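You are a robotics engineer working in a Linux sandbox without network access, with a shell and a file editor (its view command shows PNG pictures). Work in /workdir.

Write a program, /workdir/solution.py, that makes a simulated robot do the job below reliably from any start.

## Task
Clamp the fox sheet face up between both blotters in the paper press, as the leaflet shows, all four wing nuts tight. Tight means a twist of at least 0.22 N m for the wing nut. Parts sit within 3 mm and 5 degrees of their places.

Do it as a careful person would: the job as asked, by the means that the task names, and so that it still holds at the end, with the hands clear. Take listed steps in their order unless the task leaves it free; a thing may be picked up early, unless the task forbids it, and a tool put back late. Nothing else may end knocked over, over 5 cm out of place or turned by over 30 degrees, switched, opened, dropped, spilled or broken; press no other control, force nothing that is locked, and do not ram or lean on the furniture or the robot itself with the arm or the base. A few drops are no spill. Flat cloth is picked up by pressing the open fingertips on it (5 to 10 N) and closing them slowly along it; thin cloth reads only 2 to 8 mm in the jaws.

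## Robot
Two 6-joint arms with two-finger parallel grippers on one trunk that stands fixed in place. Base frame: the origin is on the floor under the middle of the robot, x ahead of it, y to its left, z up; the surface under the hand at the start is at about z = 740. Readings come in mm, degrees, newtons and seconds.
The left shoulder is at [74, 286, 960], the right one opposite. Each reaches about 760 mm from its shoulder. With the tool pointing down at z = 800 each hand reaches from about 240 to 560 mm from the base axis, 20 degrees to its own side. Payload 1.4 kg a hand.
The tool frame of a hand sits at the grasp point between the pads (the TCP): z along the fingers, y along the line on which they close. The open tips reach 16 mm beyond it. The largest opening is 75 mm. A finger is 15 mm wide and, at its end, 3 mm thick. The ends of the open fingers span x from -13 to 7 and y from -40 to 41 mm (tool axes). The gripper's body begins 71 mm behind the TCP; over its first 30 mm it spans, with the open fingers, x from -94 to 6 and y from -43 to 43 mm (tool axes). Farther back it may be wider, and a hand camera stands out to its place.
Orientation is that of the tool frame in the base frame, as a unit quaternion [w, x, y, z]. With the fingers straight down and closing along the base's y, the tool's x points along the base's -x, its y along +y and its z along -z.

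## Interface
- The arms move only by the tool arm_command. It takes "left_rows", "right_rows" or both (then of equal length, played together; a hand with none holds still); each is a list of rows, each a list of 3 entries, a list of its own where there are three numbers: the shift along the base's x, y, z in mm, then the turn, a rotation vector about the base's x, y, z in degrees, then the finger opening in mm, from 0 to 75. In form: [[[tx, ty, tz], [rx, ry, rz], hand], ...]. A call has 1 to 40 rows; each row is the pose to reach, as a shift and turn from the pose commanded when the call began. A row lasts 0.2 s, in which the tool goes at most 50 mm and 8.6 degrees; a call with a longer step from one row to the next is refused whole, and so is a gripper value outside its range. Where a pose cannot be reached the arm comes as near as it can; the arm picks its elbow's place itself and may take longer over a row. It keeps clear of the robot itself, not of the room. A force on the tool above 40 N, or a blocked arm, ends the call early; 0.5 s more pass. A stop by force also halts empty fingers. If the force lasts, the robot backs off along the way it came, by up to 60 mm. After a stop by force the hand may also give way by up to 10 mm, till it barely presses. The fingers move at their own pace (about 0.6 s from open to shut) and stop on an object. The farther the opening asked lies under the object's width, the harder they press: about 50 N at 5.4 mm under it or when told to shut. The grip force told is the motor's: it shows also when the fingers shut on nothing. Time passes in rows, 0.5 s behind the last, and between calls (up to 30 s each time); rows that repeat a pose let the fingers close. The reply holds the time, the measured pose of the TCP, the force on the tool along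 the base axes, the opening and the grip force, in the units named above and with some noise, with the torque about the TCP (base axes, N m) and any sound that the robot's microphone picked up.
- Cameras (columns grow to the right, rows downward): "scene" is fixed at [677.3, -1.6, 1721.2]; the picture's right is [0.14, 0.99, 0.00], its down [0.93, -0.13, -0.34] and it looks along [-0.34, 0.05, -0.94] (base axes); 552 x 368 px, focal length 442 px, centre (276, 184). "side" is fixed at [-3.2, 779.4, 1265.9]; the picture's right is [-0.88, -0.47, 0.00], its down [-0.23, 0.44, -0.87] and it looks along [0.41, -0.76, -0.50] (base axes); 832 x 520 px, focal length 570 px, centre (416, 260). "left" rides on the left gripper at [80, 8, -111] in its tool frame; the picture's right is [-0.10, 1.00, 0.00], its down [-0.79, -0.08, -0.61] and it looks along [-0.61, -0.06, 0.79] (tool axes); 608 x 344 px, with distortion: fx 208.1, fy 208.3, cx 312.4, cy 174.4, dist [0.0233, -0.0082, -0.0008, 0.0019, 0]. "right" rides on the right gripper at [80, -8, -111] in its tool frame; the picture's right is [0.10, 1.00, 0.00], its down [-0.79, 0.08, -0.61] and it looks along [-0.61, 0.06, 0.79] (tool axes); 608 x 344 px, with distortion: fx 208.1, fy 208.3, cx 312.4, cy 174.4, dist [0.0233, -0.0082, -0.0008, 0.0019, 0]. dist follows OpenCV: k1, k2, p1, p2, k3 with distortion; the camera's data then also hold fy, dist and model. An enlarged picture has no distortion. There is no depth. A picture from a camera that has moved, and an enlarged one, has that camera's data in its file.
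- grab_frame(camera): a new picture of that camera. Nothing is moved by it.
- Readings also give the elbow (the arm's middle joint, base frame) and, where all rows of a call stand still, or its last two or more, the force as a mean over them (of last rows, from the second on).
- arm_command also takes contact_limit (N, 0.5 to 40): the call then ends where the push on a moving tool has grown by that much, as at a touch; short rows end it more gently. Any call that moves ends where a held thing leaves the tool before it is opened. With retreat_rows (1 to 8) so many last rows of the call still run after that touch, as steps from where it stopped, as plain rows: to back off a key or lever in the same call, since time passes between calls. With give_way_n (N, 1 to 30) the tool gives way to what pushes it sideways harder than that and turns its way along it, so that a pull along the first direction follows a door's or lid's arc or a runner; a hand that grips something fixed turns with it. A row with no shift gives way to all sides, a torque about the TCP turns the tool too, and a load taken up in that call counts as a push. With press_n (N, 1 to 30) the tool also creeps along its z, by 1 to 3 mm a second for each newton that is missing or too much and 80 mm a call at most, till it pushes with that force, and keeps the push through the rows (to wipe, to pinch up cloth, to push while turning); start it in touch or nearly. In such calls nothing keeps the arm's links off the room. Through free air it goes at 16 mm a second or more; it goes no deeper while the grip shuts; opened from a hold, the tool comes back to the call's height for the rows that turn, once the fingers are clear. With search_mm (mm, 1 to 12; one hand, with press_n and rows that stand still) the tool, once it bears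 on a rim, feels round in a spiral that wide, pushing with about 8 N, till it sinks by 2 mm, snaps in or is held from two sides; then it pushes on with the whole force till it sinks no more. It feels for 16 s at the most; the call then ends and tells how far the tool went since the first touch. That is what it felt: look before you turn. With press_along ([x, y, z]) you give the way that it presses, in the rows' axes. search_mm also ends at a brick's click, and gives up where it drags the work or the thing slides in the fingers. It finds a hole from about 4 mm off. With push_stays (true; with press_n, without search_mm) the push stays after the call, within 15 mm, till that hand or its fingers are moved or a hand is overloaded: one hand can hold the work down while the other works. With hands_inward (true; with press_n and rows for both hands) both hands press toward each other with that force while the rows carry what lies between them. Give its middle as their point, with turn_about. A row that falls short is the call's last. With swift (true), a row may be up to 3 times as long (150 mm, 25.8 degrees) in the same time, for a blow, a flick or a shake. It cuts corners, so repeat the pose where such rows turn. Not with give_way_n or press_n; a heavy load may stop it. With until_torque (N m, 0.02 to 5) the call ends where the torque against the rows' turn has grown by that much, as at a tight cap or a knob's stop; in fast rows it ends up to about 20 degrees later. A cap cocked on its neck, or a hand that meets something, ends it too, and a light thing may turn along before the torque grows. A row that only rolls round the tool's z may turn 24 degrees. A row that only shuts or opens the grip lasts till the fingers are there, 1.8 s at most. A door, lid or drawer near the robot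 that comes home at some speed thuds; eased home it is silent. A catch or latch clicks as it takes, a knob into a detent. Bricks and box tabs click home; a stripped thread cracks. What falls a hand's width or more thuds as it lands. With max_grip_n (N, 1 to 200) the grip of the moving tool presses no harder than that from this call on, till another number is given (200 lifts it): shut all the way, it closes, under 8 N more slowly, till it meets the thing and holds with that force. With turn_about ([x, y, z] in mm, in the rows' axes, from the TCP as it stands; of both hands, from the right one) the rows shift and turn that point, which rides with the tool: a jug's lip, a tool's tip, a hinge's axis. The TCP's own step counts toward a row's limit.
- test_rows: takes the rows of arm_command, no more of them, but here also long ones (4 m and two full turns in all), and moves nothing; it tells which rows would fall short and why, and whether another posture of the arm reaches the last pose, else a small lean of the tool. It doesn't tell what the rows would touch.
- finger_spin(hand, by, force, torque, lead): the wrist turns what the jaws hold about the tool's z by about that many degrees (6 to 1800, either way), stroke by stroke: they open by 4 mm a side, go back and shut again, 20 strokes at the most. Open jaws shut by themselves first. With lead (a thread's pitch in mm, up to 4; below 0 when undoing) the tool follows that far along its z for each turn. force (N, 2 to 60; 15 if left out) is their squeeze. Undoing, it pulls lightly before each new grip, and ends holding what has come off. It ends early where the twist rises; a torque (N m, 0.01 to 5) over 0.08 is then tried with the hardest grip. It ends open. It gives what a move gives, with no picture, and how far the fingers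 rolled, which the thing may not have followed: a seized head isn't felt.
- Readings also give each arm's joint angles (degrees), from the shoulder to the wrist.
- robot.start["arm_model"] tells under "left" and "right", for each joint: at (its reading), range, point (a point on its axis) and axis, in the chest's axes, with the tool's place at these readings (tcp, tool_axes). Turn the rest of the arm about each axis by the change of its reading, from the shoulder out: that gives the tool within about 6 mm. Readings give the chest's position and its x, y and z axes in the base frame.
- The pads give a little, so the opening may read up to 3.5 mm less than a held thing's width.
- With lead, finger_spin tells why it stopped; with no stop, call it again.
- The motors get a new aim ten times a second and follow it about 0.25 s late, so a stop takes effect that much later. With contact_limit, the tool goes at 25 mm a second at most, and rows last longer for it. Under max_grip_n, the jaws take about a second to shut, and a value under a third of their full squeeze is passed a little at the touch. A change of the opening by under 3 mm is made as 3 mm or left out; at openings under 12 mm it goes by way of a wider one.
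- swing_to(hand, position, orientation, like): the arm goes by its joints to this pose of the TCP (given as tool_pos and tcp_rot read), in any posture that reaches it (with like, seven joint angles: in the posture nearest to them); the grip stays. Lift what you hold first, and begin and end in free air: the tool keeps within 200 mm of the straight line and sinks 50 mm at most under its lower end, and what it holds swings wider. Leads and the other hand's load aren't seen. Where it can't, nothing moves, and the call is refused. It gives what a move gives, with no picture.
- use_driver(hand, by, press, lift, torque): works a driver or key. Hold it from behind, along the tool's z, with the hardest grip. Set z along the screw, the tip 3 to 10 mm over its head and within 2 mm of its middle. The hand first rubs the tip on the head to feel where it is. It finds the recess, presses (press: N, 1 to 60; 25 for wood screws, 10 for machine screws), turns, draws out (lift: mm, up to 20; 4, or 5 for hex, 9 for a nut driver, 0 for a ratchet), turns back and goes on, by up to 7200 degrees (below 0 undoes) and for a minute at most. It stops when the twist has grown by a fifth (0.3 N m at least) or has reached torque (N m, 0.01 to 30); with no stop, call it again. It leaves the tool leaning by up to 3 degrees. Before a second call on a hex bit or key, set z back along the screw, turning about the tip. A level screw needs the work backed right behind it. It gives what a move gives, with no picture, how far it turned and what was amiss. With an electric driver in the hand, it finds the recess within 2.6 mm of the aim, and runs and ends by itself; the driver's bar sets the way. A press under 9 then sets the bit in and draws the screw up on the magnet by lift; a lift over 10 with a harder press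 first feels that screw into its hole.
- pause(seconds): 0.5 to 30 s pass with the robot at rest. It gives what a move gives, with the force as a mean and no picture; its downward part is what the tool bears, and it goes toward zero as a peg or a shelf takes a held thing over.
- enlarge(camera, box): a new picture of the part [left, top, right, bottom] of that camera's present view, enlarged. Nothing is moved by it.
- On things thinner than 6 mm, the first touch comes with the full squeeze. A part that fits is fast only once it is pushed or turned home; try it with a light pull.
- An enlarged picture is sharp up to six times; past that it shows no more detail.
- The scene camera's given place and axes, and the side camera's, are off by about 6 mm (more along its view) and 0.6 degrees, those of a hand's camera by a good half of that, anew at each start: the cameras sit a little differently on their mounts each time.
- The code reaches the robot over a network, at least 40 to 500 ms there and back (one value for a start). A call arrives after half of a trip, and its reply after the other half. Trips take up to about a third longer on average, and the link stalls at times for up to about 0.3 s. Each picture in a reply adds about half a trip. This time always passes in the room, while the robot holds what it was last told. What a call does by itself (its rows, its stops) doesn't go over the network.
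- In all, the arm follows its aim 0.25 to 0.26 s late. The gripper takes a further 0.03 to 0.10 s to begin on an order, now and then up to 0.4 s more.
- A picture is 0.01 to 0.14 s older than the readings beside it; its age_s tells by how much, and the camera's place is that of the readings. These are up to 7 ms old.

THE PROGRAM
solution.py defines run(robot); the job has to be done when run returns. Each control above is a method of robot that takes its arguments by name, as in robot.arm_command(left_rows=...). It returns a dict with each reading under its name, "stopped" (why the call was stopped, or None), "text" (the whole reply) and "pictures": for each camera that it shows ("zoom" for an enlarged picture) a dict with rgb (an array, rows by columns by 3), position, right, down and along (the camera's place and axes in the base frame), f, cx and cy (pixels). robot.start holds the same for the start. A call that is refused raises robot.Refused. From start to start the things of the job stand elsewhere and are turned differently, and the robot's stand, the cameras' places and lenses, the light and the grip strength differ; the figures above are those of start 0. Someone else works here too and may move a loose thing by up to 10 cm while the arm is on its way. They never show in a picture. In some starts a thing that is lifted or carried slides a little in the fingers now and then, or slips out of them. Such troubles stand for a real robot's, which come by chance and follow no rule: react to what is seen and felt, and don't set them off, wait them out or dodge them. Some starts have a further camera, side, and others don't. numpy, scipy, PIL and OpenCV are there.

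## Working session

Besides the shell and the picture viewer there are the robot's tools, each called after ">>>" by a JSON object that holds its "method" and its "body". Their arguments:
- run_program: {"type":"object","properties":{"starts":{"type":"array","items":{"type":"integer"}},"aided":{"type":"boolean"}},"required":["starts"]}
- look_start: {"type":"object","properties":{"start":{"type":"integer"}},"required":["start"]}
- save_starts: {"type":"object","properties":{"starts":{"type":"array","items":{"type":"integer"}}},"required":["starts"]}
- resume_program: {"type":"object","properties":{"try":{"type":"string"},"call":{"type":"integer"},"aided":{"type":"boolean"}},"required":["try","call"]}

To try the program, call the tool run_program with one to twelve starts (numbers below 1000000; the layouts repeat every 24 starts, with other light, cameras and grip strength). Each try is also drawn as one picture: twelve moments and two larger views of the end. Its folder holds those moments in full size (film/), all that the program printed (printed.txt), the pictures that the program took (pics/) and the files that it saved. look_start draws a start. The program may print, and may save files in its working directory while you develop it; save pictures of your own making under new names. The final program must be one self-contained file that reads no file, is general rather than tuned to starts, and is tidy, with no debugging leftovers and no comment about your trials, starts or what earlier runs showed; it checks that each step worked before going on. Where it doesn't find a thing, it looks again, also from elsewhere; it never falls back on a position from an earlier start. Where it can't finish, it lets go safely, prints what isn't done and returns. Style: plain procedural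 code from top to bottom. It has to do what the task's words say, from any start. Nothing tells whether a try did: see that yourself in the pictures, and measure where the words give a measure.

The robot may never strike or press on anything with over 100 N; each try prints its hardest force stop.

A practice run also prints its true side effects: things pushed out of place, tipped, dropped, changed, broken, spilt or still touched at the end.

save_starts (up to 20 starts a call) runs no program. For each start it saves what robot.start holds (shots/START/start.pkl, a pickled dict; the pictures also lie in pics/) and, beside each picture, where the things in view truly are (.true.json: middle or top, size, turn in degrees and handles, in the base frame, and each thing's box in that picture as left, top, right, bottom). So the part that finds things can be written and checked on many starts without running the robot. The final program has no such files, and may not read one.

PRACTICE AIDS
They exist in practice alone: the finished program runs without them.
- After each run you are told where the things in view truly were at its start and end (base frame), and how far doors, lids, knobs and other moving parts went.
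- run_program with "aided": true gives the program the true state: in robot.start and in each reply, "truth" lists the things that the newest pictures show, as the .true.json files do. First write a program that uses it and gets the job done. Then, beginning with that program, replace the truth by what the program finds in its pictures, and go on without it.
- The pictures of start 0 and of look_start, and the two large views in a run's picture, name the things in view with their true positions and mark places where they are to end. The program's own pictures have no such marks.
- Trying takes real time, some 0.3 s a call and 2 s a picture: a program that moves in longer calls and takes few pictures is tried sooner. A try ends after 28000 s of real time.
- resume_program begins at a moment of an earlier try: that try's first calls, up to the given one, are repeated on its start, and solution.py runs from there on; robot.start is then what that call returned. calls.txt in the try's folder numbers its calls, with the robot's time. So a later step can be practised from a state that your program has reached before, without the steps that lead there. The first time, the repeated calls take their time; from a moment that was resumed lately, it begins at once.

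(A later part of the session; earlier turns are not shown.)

```bash
cd /workdir && wc -l src/*.py && cat src/b_arm.py
```

```text
   124 src/a_geom.py
   404 src/b_arm.py
   170 src/c_vis.py
   208 src/d_shapes.py
   107 src/dev.py
   357 src/e_survey.py
    76 src/f_cal.py
    97 src/g_grip.py
   441 src/h_sheets.py
   165 src/i_plate.py
   225 src/j_small.py
   180 src/k_nuts.py
   253 src/l_moving.py
   266 src/m_steps.py
  3073 total
# ---------------------------------------------------------------- arm model

JOINT_RANGE = np.array([[-148, 148], [-88, 118], [-88, 85], [-178, -2], [-88, 88], [-118, 118.0]])
UPPER_ARM, FOREARM, WRIST, HAND = 264.0, np.array([245.0, 0, 60]), 74.0, np.array([44.0, 0, 166.3])
FRICTION_BAND = np.array([0.19, 0.7, 0.45, 0.35, 0.34, 0.34])
GEAR_PLAY = 0.15
SOFTNESS = np.array([0.8, 0.8, 0.8, 5.7, 5.7, 5.7])
# Spread of the arm's errors: joint zeros, sag, place of the arm, mount of its camera.
ERROR_SPREAD = np.array([1, 1, 2, 3, 3, 2, 0.01, 0.1, 0.3, 0.5, 0.4, 0.01,
                         15, 15, 15, 4, 4, 4, 0.4, 0.4, 0.4])


def chain(arm, q):
    """Points on the joint axes, the axes and the tool pose for joint angles q."""
    R1 = rot(Z, q[0])
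    R2, R3, R4 = (R1 @ rot(Y, pitch) for pitch in np.cumsum(q[1:4]))
    R5 = R4 @ rot(X, q[4])
    R6 = R5 @ rot(Z, q[5]) @ FLIP
    steps = [arm.root, R1 @ [20, 0, 0], R2[:, 2] * UPPER_ARM, R3 @ FOREARM, -R4[:, 2] * WRIST, 0 * Z]
    points = np.cumsum(steps, axis=0)
    axes = np.array([Z, R1[:, 1], R1[:, 1], R1[:, 1], R4[:, 0], R5[:, 2]])
    return points, axes, pose(R6, points[5] + R6 @ HAND)


def forward(arm, q):
    return chain(arm, q)[2]


def levers(arm, q, point=0 * Z):
    """For each joint, how far a degree moves the point that lies at this offset from the TCP."""
    points, axes, T = chain(arm, q)
    return np.radians(np.cross(axes, T[:3, 3] + point - points))


def inverse(arm, T):
    """Joint angles for a tool pose, and how many mm the arm is short of full stretch."""
    wrist = T[:3, 3] - T[:3, :3] @ HAND - arm.root
    pan = heading(wrist)
    M = rot(Z, -pan) @ T[:3, :3] @ FLIP
    pitch, side, roll = np.degrees([np.arctan2(M[0, 2], M[2, 2]), np.arcsin(np.clip(-M[1, 2], -1, 1)),
                                    np.arctan2(M[1, 0], M[1, 1])])
    v = rot(Z, -pan) @ wrist - [20, 0, 0] + rot(Y, pitch)[:, 2] * WRIST
    span, fore = np.hypot(v[0], v[2]), np.linalg.norm(FOREARM)
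    bend = np.arccos(np.clip((span ** 2 - UPPER_ARM ** 2 - fore ** 2) / (2 * UPPER_ARM * fore), -1, 1))
    lift = np.degrees(np.arctan2(v[0], v[2]) - np.arctan2(fore * np.sin(bend), UPPER_ARM + fore * np.cos(bend)))
    elbow = np.degrees(bend - np.arctan2(FOREARM[0], FOREARM[2]))
    return np.array([pan, lift, elbow, pitch - lift - elbow, side, roll]), UPPER_ARM + fore - span


def gravity_torques(arm, q):
    points, axes, T = chain(arm, q)
    masses = [(1, 1.4, points[1:3].mean(0)), (2, 1.0, points[2:4].mean(0)), (4, 0.9, points[4]),
              (5, 0.7, points[4] + 85 * T[:3, 2])]
    torques = np.zeros(6)
    for joint, kg, centre in masses:
        torques[:joint + 1] += (np.cross(centre - points, -0.00981 * kg * Z) * axes).sum(1)[:joint + 1]
    return torques - [0, 7, 4, 0, 0, 0]


def load_torques(arm, q):
    """The joint torques from the burden, the force that is expected on the tool."""
    return np.degrees(levers(arm, q)) @ arm.burden / 1000 if arm.burden.any() else np.zeros(6)


def joint_errors(arm, q):
    return arm.errors[:6] + arm.errors[6:12] * (gravity_torques(arm, q) + load_torques(arm, q))


def true_pose(arm, q, play=0.0):
    return shifted(forward(arm, q + joint_errors(arm, q) + play * np.eye(6)[0]), arm.errors[12:15])


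def joints_for(arm, T):
    """Joint readings that truly put the tool at T, and the room left to the arm's limits."""
    q, spare = inverse(arm, shifted(T, -arm.errors[12:15]))
    q = q - joint_errors(arm, q - arm.errors[:6])
    room = np.minimum(q - JOINT_RANGE[:, 0], JOINT_RANGE[:, 1] - q).min() - 1.5
    return q, min(room, spare - 3, (q[2] + 64) / 2)


def tool_pose(arm):
    return true_pose(arm, arm.q, arm.play)


def camera_mount(arm):
    return twisted(arm.mount, arm.errors[15:])


def read_pose(reading, name):
    w, x, y, z = reading[name + "_tcp_rot"]
    return pose(Rotation.from_quat([x, y, z, w]).as_matrix(), reading[name + "_tool_pos"])


def read_joints(arm, reading):
    """The joint angles, from their own readings and the finer one of the tool's position."""
    signs = [-arm.side, 1, 1, 1, arm.side, arm.side]
    q = (np.delete(reading[arm.name + "_joint angles"], 2) - [0, 0, 90, 90, 90, 0]) * signs
    L = levers(arm, q)
    return q + L @ np.linalg.solve(L.T @ L + 4 * np.eye(3), reading[arm.name + "_tool_pos"] - forward(arm, q)[:3, 3])


def make_arm(name):
    start = job.robot.start
    first_axis = start["arm_model"][name]["point"][0]
    T = read_pose(start, name)
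    arm = SimpleNamespace(name=name, side=1 if name == "left" else -1, command=T, errors=np.zeros(21),
                          root=np.add(start["chest position"], [first_axis[0], first_axis[1], 0]),
                          mount=inv(T) @ camera_pose(start["pictures"][name]), play=0.0,
                          opening=75.0, held=None, hold=None, load=None, burden=0 * Z, sag=np.zeros(6),
                          adrift=False, calibrated=False)
    arm.q = read_joints(arm, start)
    return arm


def note(reply):
    """Takes over the readings of a reply."""
    for arm in job.arms:
        if arm.name + "_tool_pos" in reply:
            q = read_joints(arm, reply)
            arm.play = np.clip(arm.play - (q[0] - arm.q[0]), -GEAR_PLAY, GEAR_PLAY)
            arm.q, arm.angles = q, list(reply[arm.name + "_joint angles"])
            arm.gap = reply[arm.name + "_finger_gap"]
            arm.force = np.array(reply.get(arm.name + "_mean force", reply[arm.name + "_wrist_force"]))
            arm.torque = np.array(reply[arm.name + "_wrist_torque"])
    return reply


# ---------------------------------------------------------------- clearance

def hand_balls(opening):
    """Balls (x, y, z, radius) that fill the hand, in tool axes."""
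    finger = [(4, 1.5, 14, 2), (-3, 1.5, 14, 2), (3, 2.5, 5, 3), (-11, 2.5, 4, 3), (2, 3.5, -6, 4),
              (-19, 3.5, -6, 4), (0, 6, -20, 6), (-16, 6, -20, 6), (-32, 5, -20, 6), (-4, 10, -38, 10),
              (-26, 10, -38, 10), (-48, 9, -40, 9), (-6, 16, -57, 12), (-34, 16, -57, 12),
              (-62, 16, -57, 12), (-86, 16, -57, 11)]
    balls = [(x, s * (y + opening / 2), z, r) for x, y, z, r in finger for s in (1, -1)]
    balls += [(x, y, -78, 12) for x in (-5, -32, -60, -86) for y in (-32, 0, 32)]
    balls += [(-44, 0, z, 31) for z in (-105, -135)] + [(-44, 0, -170, 40), (-84, 0, -100, 16)]
    balls += [(x, 0, -124, 10) for x in (10, 35, 60)] + [(87, 0, -121, 20)]
    return np.array(balls, float)


def tool_balls(T, opening, load=None):
    balls = hand_balls(opening)
    if load is not None:
        balls = np.vstack([balls, load])
    return np.c_[apply(T, balls[:, :3]), balls[:, 3]]


def arm_balls(arm, q, opening, load=None):
    points, axes, T = chain(arm, q + arm.errors[:6])
    links = [points[2] + f * (points[3] - points[2]) for f in (0, 0.25, 0.5, 0.75, 1)]
    links += [points[4] + 45 * axes[4], points[1:3].mean(0)]
    balls = np.vstack([np.c_[links, np.full(len(links), 42.0)], tool_balls(T, opening, load)])
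    return balls + np.r_[arm.errors[12:15], 0]


def clearances(balls, skip=()):
    """For each thing of the room, the least distance to it from the balls."""
    return np.array([(box_distance(T, half, balls[..., :3]) - balls[..., 3]).min(-1)
                     for name, (T, half) in obstacles().items() if not name.startswith(tuple(skip))])


def clearance(balls, skip=()):
    return clearances(balls, skip).min()


def arms_apart(arm, balls):
    other = job.arms[arm is job.arms[0]]
    theirs = arm_balls(other, other.q, other.opening, other.load)[::2]
    ours = balls.reshape(-1, 4)[::3]
    return (np.linalg.norm(ours[:, None, :3] - theirs[:, :3], axis=2) - ours[:, 3:] - theirs[:, 3]).min()


def posture_ok(arm, T, opening, margin, skip=(), load=None):
    q, room = joints_for(arm, T)
    return room > 0 and clearance(arm_balls(arm, q, opening, load), skip) > margin


def leg_clear(arm, qa, qb, margin):
    """Whether the joints can go straight from qa to qb; less room is asked to things close to the ends."""
    for degrees in (12, 1.5):
        steps = int(np.abs((qb - qa) * [1.5, 1.5, 1.2, 1, 1, 0.6]).max() / degrees) + 2
        balls = np.array([arm_balls(arm, q, arm.opening, arm.load) for q in np.linspace(qa, qb, steps)])
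        room = clearances(balls)
        if (room.min(1) < np.minimum(margin, room[:, [0, -1]].min(1) - 1)).any() or arms_apart(arm, balls) < 25:
            return False
    return True


def plan(arm, goal, margin=22):
    """Joint waypoints from the present posture to the goal that keep clear of the room."""
    def raised(q, height, back):
        T = true_pose(arm, q)
        inward = unit((arm.root - T[:3, 3]) * [1, 1, 0])
        high = joints_for(arm, shifted(T, height * Z + back * inward))[0]
        return np.clip(high, JOINT_RANGE[:, 0] + [4, 4, 26, 4, 4, 4], JOINT_RANGE[:, 1] - 4)

    lifts = [(0, 0), (35, 0), (80, 10), (140, 30), (210, 60)]
    pairs = sorted(itertools.product(lifts, lifts), key=lambda p: p[0][0] + p[1][0])
    routes = [[raised(arm.q, *a)] * (a[0] > 0) + [raised(goal, *b)] * (b[0] > 0) for a, b in pairs]
    for a, b in pairs:
        first, last = raised(arm.q, *a), raised(goal, *b)
        for folded in ([5, -5, -85], [-10, 0, -75]):
            middle = (first + last) / 2
            middle[1:4] = folded
            routes.append([first, middle, last])
    known = {}
    ends = clearances(np.array([arm_balls(arm, q, arm.opening, arm.load) for q in (arm.q, goal)]))
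    for route in routes:
        points = [arm.q] + route + [goal]
        room = clearances(np.array([arm_balls(arm, q, arm.opening, arm.load) for q in points]))
        if (room.min(1) < np.minimum(margin, ends.min(1) - 1)).any():
            continue
        for qa, qb in zip(points, points[1:]):
            key = (qa.tobytes(), qb.tobytes())
            if key not in known:
                known[key] = leg_clear(arm, qa, qb, margin)
            if not known[key]:
                break
        else:
            return points[1:]
    if margin > 8:
        return plan(arm, goal, margin / 2)
    raise Trouble("no clear way for the %s arm" % arm.name)


# ---------------------------------------------------------------- motion

def send(arm, commands, opening=None, **options):
    """Plays commanded tool poses as rows and returns the last reply."""
    if opening is not None:
        arm.opening = float(np.clip(opening, 0, 75))
    for first in range(0, len(commands), 40):
        part = commands[first:first + 40]
        steps = [between(arm.command, T) for T in part]
        rows = [[d[:3].tolist(), d[3:].tolist(), arm.opening] for d in steps]
        reply = note(job.robot.arm_command(**{arm.name + "_rows": rows}, **options))
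        record(arm, [arm.command] + part, options)  # DEV
        arm.command = part[-1]
        if reply["stopped"]:
            arm.command, arm.adrift = forward(arm, arm.q), True
            break
        short = re.search(r"out of reach.*?row (\d+)", reply["text"])
        if short:
            arm.command, arm.adrift = part[min(int(short[1]), len(part)) - 1], True
            break
    return reply


def joint_rows(arm, waypoints, speed, start=None):
    """Commanded poses along joint waypoints at up to speed mm a row, eased at both ends."""
    points = [inverse(arm, arm.command)[0] if start is None else start] + list(waypoints)
    fine = [points[0]]
    for qa, qb in zip(points, points[1:]):
        count = int(np.abs(qb - qa).max() / 2) + 1
        fine += [qa + (qb - qa) * (i + 1) / count for i in range(count)]
    poses = [forward(arm, q) for q in fine]
    steps = np.array([between(A, B) for A, B in zip(poses, poses[1:])])
    cost = np.maximum(np.linalg.norm(steps[:, :3], axis=1) / speed,
                      np.linalg.norm(steps[:, 3:], axis=1) / min(8.0, speed / 3))
    along = np.r_[0, np.cumsum(cost + 1e-9)]
    count = int(along[-1]) + 1
    pace = np.r_[0.5, np.ones(count - 1), 0.5] if count > 2 else np.ones(count)
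    marks = np.cumsum(pace) / pace.sum() * along[-1]
    return [forward(arm, np.array([np.interp(m, along, joint) for joint in np.transpose(fine)])) for m in marks]


def against_friction(arm, goal, start):
    """The joint command that ends at the goal readings although the joints drag."""
    command = goal + arm.sag + FRICTION_BAND * np.clip((goal - start) / 0.12, -1, 1) - SOFTNESS * load_torques(arm, goal)
    return np.clip(command, JOINT_RANGE[:, 0] + 0.3, JOINT_RANGE[:, 1] - 0.3)


def goal_joints(arm, T):
    q, room = joints_for(arm, T)
    if room < -30:
        raise Trouble("out of the %s arm's reach" % arm.name)
    q[0] -= np.clip(arm.play - 3 * (q[0] - arm.play - arm.q[0]), -GEAR_PLAY, GEAR_PLAY)
    return q


def checked(reply):
    if reply["stopped"]:
        raise Trouble("the arm was stopped: " + reply["stopped"])
    return reply


def regain(arm):
    """Sets the commanded pose anew, in free air: it drifts over many calls, and is lost where one ends early."""
    T = forward(arm, against_friction(arm, arm.q, arm.q))
    x, y, z, w = Rotation.from_matrix(T[:3, :3]).as_quat()
    try:
        note(job.robot.swing_to(hand=arm.name, position=T[:3, 3].tolist(), orientation=[w, x, y, z], like=arm.angles))
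    except job.robot.Refused as refusal:  # DEV
        return log("REGAIN refused", refusal)  # DEV
    except job.robot.Refused:
        return
    log("regain", arm.name, arm.adrift, between(T, forward(arm, arm.q)))  # DEV
    arm.command, arm.adrift = T, False


def travel_joints(arm, goal, speed=46):
    """Goes to a posture in free air by a clear way, slowing down at its corners."""
    regain(arm)
    route, rows = plan(arm, goal), []
    route = [against_friction(arm, end, start) for start, end in zip([arm.q] + route, route)]
    for start, end in zip([None] + route, route):
        rows += joint_rows(arm, [end], speed, start)
    return checked(send(arm, rows))


def travel(arm, T, opening=None, speed=46):
    """Takes the tool to a pose in free air, with the other arm folded away."""
    if opening is not None and abs(opening - arm.opening) > 2:
        arm.opening = opening
    park(job.arms[arm is job.arms[0]])
    return travel_joints(arm, goal_joints(arm, T), speed)


def glide_route(arm, poses):
    """Joint commands that take the tool along straight lines through the poses."""
    route, here, q = [], tool_pose(arm), arm.q
    for T in poses:
        d = between(here, T)
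        count = int(max(np.linalg.norm(d[:3]) / 8, np.linalg.norm(d[3:]) / 4)) + 1
        for i in range(count):
            goal = goal_joints(arm, twisted(here, d * (i + 1) / count))
            route.append(against_friction(arm, goal, q))
            q = goal
        here = T
    return route


def glide(arm, *poses, opening=None, speed=20, **options):
    return send(arm, joint_rows(arm, glide_route(arm, poses), speed), opening, **options)


def wrist_step(arm, shift):
    """The change of the wrist's joints that shifts the tool so in the level."""
    L = levers(arm, arm.q + arm.errors[:6], 10 * tool_pose(arm)[:3, 2])[3:5, :2]
    return np.r_[0, 0, 0, np.linalg.solve(L @ L.T + 0.3 * np.eye(2), L @ shift), 0]


def settle(arm, T, within=0.8, tries=6):
    """Corrects the command until the readings put the tool at T; the wrist takes up the last bit."""
    for _ in range(tries):
        if arm.adrift:
            regain(arm)
        off = between(tool_pose(arm), T)
        aside, close = np.hypot(*off[:2]), abs(off[2]) < 1 + within and np.linalg.norm(off[3:]) < 1.4
        if close and aside < within:
            return
        goal = goal_joints(arm, T)
        if close and aside < 3:
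            goal = arm.q + wrist_step(arm, off[:2])
        moving = np.abs(goal - arm.q) > 0.05
        command = np.where(moving, against_friction(arm, goal, arm.q), inverse(arm, arm.command)[0])
        checked(send(arm, joint_rows(arm, [command], 20)))
        limit = 0.4 + np.linalg.norm(arm.burden) / 3
        arm.sag = np.clip(arm.sag + 0.3 * (goal - arm.q) * moving, -limit, limit)
    log("settle gave up", between(tool_pose(arm), T))  # DEV


def trim(arm, miss):
    """Takes up with the wrist alone the level miss that the function tells; the other joints rest in their friction."""
    leads, each = np.outer([0, 0.3, -0.3], np.ones(6)), np.arange(6)
    for _ in range(8):
        log("trim", miss())  # DEV
        step = -wrist_step(arm, miss())
        way = (np.sign(step) * (np.abs(step) > [1, 1, 1, 0.11, 0.14, 1])).astype(int)
        if not way.any():
            return
        goal = arm.q + step * np.abs(way)
        checked(send(arm, [forward(arm, goal + leads[way, each] - SOFTNESS * load_torques(arm, goal))] * 2))
        leads[way, each] += 0.7 * (goal - arm.q) * np.abs(way)


def dip(arm, depth):
    """Lowers the tool by the shoulder alone, which keeps it on a known arc however the joints stick."""
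    turn = FRICTION_BAND[1] - depth / levers(arm, arm.q + arm.errors[:6])[1, 2]
    rest = arm.q - SOFTNESS * load_torques(arm, arm.q)
    return checked(send(arm, [forward(arm, rest + np.eye(6)[1] * a) for a in np.linspace(0, turn, int(depth / 2.5) + 3)]))


def dip_way(arm):
    """How the tool moves for each mm that it dips."""
    way = levers(arm, arm.q + arm.errors[:6])[1]
    return -way / way[2]


def fingers(arm, opening, force=200):
    """Opens or shuts the fingers and returns the gap."""
    send(arm, [arm.command], opening, max_grip_n=force)
    return arm.gap


def park(arm):
    """Folds the arm away to its own side, out of the fixed camera's view of the board."""
    goal = np.array([85 * arm.side, -5, 5, -20, 0, 0.0])
    if np.abs(goal - arm.q).max() > 5:
        travel_joints(arm, goal)
```

```bash
cd /workdir && cat src/g_grip.py src/i_plate.py
```

```text
# ---------------------------------------------------------------- taking and holding

TIP_CORNERS = np.array([[6.0, 0, 17], [-5.5, 0, 17]])


def tips_round(point, R, level):
    """The tool pose with the very ends of the fingers round the point and down on the level."""
    T = pose(R, point - R @ [0.3 + 4 * -R[2, 0], 0, 13])
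    return shifted(T, (level - apply(T, TIP_CORNERS)[:, 2].min()) * Z)


def room_along(arm, poses):
    return min(joints_for(arm, T)[1] for T in poses)


def off_trunk(arm, q, opening):
    """The room between the trunk and a hand that bears down at q, going by the readings as the robot itself does."""
    balls = tool_balls(shifted(forward(arm, q), -10 * Z), opening)
    return (box_distance(np.eye(4), TRUNK, balls[:, :3]) - balls[:, 3]).min()


def room_for(arm, T, opening, skip, load=None, lift=45):
    """How much room to spare the hand has at T and above it; the fingers' ends may be on the surface."""
    q, room = joints_for(arm, T)
    if room > 1:
        room = min(room, joints_for(arm, shifted(T, lift * Z))[1] + 1)
    if room <= 1:
        return room - 1
    balls = arm_balls(arm, q, opening, load)
    ends = np.linalg.norm(balls[:, :3] - apply(T, 17 * Z), axis=1) < opening / 2 + 22
    floors = ("table", "board", "base", "plate")
    return min(room - 1, clearance(balls[~ends], skip) - 5, 2 * clearance(balls[ends], tuple(skip) + floors) - 3,
               4 * clearance(balls[ends] + [0, 0, 7, 0], skip) - 6, off_trunk(arm, q, opening))


def look_at(arm, part, reach):
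    """Finds a washer or a nut anew with the hand's camera; tells whether it lies about as was thought."""
    view = hand_view(arm, apply(part.T, np.vstack(part.kind.body)), max(reach, 10) + 4)
    T, found = locate_small(view, part.kind, apply(part.T, part.kind.middle), reach, [part.T])
    show("look", view, between(part.T, T), found, guess=part.T)  # DEV
    if found < 0.5:
        raise Trouble("a part is not where it was seen")
    change, part.T = between(part.T, T), T
    return np.linalg.norm(change[:3]) < 16 and np.linalg.norm(change[3:]) < 20


def rise(arm, height, speed=15):
    return glide(arm, shifted(tool_pose(arm), height * Z), speed=speed)


def push(arm, shift, speed=4):
    """Shifts the commanded pose, whatever the tool meets: the soft arm then presses or drags."""
    count = int(np.linalg.norm(shift) / speed) + 1
    return checked(send(arm, [shifted(arm.command, shift * (i + 1) / count) for i in range(count)]))


def bear_down(arm, T, depth=4):
    """Goes straight to T and on downward until the soft arm rests lightly on what is there."""
    checked(glide(arm, T, shifted(T, -depth * Z), speed=7))
    for _ in range(4):
        before = tool_pose(arm)[2, 3]
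        if before > T[2, 3] - depth + 3.5 and arm.force[2] > 2.5:
            return
        push(arm, -3 * Z)
        log("bear", tool_pose(arm)[2, 3] - T[2, 3], arm.force)  # DEV
        if before - tool_pose(arm)[2, 3] < 0.6:
            return


def take_hold(arm, part, width, slack=3.5, force=200):
    """Shuts the fingers on a part and notes how it lies in the hand."""
    gap = fingers(arm, 0, force)
    log("gap", gap, width)  # DEV
    if not width - slack - 1 < gap < width + 1.5:
        raise Trouble("the fingers did not close on the part as they should")
    arm.held, arm.hold, part.state = part, inv(tool_pose(arm)) @ part.T, "held"
    carry(arm, arm.hold)


def carry(arm, hold):
    half = arm.held.kind.half
    step = max(8, half.max() / 4)
    points = box_points(np.maximum(half - 3, 0), step) + arm.held.kind.middle
    arm.hold, arm.load = hold, np.c_[apply(hold, points), np.full(len(points), 3.0)]


def holder_of(part):
    return next(arm for arm in job.arms if arm.held is part)


def let_go(arm, opening, state="loose"):
    fingers(arm, opening)
    if arm.held:
        arm.held.T, arm.held.state = tool_pose(arm) @ arm.hold, state
    arm.held = arm.hold = arm.load = None


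# ---------------------------------------------------------------- plate

HANDLE_OPENING, PLATE_WEIGHT = 50, 3.6


def plate_place():
    return job.base @ flat(0, 0, stack_height(3))


def handle_grips():
    """Tool poses in the plate's axes that hold the handle over the middle, each with its lean."""
    grips = []
    for yaw, lean in itertools.product((0, 180), range(-20, 51, 5)):
        R = pointing_down(yaw, lean)
        T = pose(R, 27 * Z - R @ [-2, 0, 5])
        grips.append((shifted(T, max(0, PLATE_THICK + 4 - apply(T, TIP_CORNERS)[:, 2].min()) * Z), lean))
    return grips


def plan_plate():
    """The arm and the grip with which the plate can be both taken and laid."""
    options = []
    for arm, (grip, lean), yaw in itertools.product(job.arms, handle_grips(), (0, 180)):
        place = plate_place() @ flat(0, 0, 0, yaw)
        ends = [job.plate.T @ grip, place @ grip]
        room = room_along(arm, ends + [shifted(T, 75 * Z) for T in ends])
        if room > 1 and all(posture_ok(arm, T, HANDLE_OPENING, 1, ["handle", "plate"]) for T in ends):
            options.append((min(room, 18) - abs(lean) / 4 + whim(), arm, grip))
    if not options:
        raise Trouble("no hand can bring the plate to the press")
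    log("plate room", max(o[0] for o in options))  # DEV
    return max(options, key=lambda o: o[0])[1:]


def take_handle(arm, grip):
    travel(arm, shifted(job.plate.T @ grip, 45 * Z), HANDLE_OPENING)
    view = hand_view(arm, apply(job.plate.T, corners(PRESS)), 30)
    seen, found = locate_plate(view, job.plate.T, 20)
    show("plate", view, between(job.plate.T, seen), found)  # DEV
    if found < 0.45:
        raise Trouble("the plate is not where it was seen")
    job.plate.T = seen
    settle(arm, shifted(seen @ grip, 45 * Z), 3)
    checked(glide(arm, seen @ grip, speed=10))
    settle(arm, seen @ grip, 1.5)
    take_hold(arm, job.plate, 2 * HANDLE[1])


def see_plate_in_hand(arm):
    """Measures with the hand's camera how the plate hangs in the fingers."""
    expected = tool_pose(arm) @ arm.hold
    view = hand_view(arm, apply(expected, corners(PRESS)), 20)
    guesses = [turned(expected, tool_pose(arm)[:3, 3], expected[:3, 1], a) for a in (0, 3, -3, 7, -7)]
    T, found = best_fit(view, PLATE, guesses, 4, [3, 3, 3, 3, 3, 1])
    show("inhand", view, between(expected, T), found)  # DEV
    if found < 0.45:
        raise Trouble("the plate is not in the hand as it was")
    carry(arm, inv(tool_pose(arm)) @ T)


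def see_held_plate(arm, reach):
    """Measures with the fixed camera where the plate hangs over the base."""
    expected = tool_pose(arm) @ arm.hold
    view = scene_view(apply(expected, corners(PRESS)), 25)
    T, found = best_fit(view, PLATE, nudged(expected), reach, [10, 10, 0.02, 0.02, 0.02, 3], 0.88)
    show("plate", view, between(expected, T), found)  # DEV
    if found < 0.45:
        raise Trouble("the plate is not in the hand as it was")
    carry(arm, inv(tool_pose(arm)) @ T)


def wiggle(arm, radius, sink):
    """Circles the commanded pose outward and back to the middle, turning to and fro and sinking."""
    commands, rows = [], int(4 * radius + 2)
    for i in range(1, rows + 1):
        size, phase = radius * np.sin(np.pi * i / rows), i * np.pi / max(3, 0.6 * radius)
        shift = [size * np.cos(phase), size * np.sin(phase), -sink * min(1, 2 * i / rows)]
        commands.append(twisted(arm.command, np.r_[shift, 0, 0, size / 4 * np.sin(0.63 * phase)]))
    return checked(send(arm, commands))


def height_over(arm, place):
    return (tool_pose(arm) @ arm.hold)[2, 3] - place[2, 3]


def lower_plate(arm, place, farther, radius):
    """Aims the plate's holes that much beyond the studs and lets it down, circling; tells whether it went on."""
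    tips = STUD_HEIGHT - stack_height(3)
    above = shifted(place, farther * unit((place[:3, 3] - arm.root) * [1, 1, 0]) + (tips + 6) * Z)
    see_plate_in_hand(arm)
    for _ in range(4):
        settle(arm, above @ inv(arm.hold), 0.8, 4)
        see_held_plate(arm, 5)
        off = between(tool_pose(arm) @ arm.hold, above)
        log("hover", off, arm.sag)  # DEV
        if np.hypot(*off[:2]) < 0.9 and abs(off[5]) < 0.4:
            break
    rel("press plate")  # DEV
    checked(rise(arm, tips - 6 - height_over(arm, place), 3))
    log("lower", height_over(arm, place) - tips, between(place, tool_pose(arm) @ arm.hold), arm.force)  # DEV
    wiggle(arm, radius, 5)
    log("lower", height_over(arm, place) - tips, between(place, tool_pose(arm) @ arm.hold), arm.force)  # DEV
    if height_over(arm, place) > tips - 7:
        rel("press plate")  # DEV
        checked(glide(arm, shifted(above, 5 * Z) @ inv(arm.hold), speed=5))
        return False
    arm.burden = 0 * Z
    push(arm, -(height_over(arm, place) + 12) * Z, 3)
    for _ in range(4):
        before = height_over(arm, place)
        wiggle(arm, 2, 5)
        if before - height_over(arm, place) < 0.7:
            see_plate_in_hand(arm)
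            log("seat", before, height_over(arm, place), arm.force)  # DEV
            if height_over(arm, place) < 4.5:
                return True
    arm.burden = -PLATE_WEIGHT * Z
    checked(glide(arm, shifted(above, 5 * Z) @ inv(arm.hold), speed=5))
    return False


def take_plate():
    arm, grip = plan_plate()
    log("PLAN", arm.name, grip[:3, 2])  # DEV
    take_handle(arm, grip)
    arm.burden = -PLATE_WEIGHT * Z
    lifted = shifted(tool_pose(arm), 70 * Z)
    checked(glide(arm, lifted, speed=10))
    settle(arm, lifted, 4)
    see_plate_in_hand(arm)


def put_plate_back(arm):
    """Sets the held plate down where it was taken."""
    T = levelled(job.plate.T, job.plate.T[2, 3]) @ inv(arm.hold)
    if between(T, tool_pose(arm))[2] > 10:
        travel(arm, shifted(T, 50 * Z), speed=30)
    checked(glide(arm, T, speed=6))
    arm.burden, arm.sag = 0 * Z, np.zeros(6)
    bear_down(arm, T, 2)
    let_go(arm, HANDLE_OPENING)


def lay_plate():
    if job.closed:
        return
    take_plate()
    arm = holder_of(job.plate)
    place = max((plate_place() @ flat(0, 0, 0, yaw) for yaw in (0, 180)),
                key=lambda place: room_along(arm, [shifted(place, z * Z) @ inv(arm.hold) for z in (0, 60)]))
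    travel(arm, shifted(place, 60 * Z) @ inv(arm.hold), speed=30)
    see_held_plate(arm, 12)
    checked(glide(arm, shifted(place, 40 * Z) @ inv(arm.hold), speed=8))
    tries = ((0, 3.5), (-2, 5), (-1, 8), (-3.5, 5), (1.5, 6), (-1, 9.5))
    if not any(lower_plate(arm, place, farther, radius) for farther, radius in tries):
        raise Trouble("the plate does not go on the studs")
    arm.sag = np.zeros(6)
    checked(send(arm, [forward(arm, arm.q)]))
    let_go(arm, HANDLE_OPENING, "laid")
    job.plate.T, job.closed = place, True
    checked(rise(arm, 45))
    park(arm)
    rel("blotter", "press plate"); snapshot("plate")  # DEV
```

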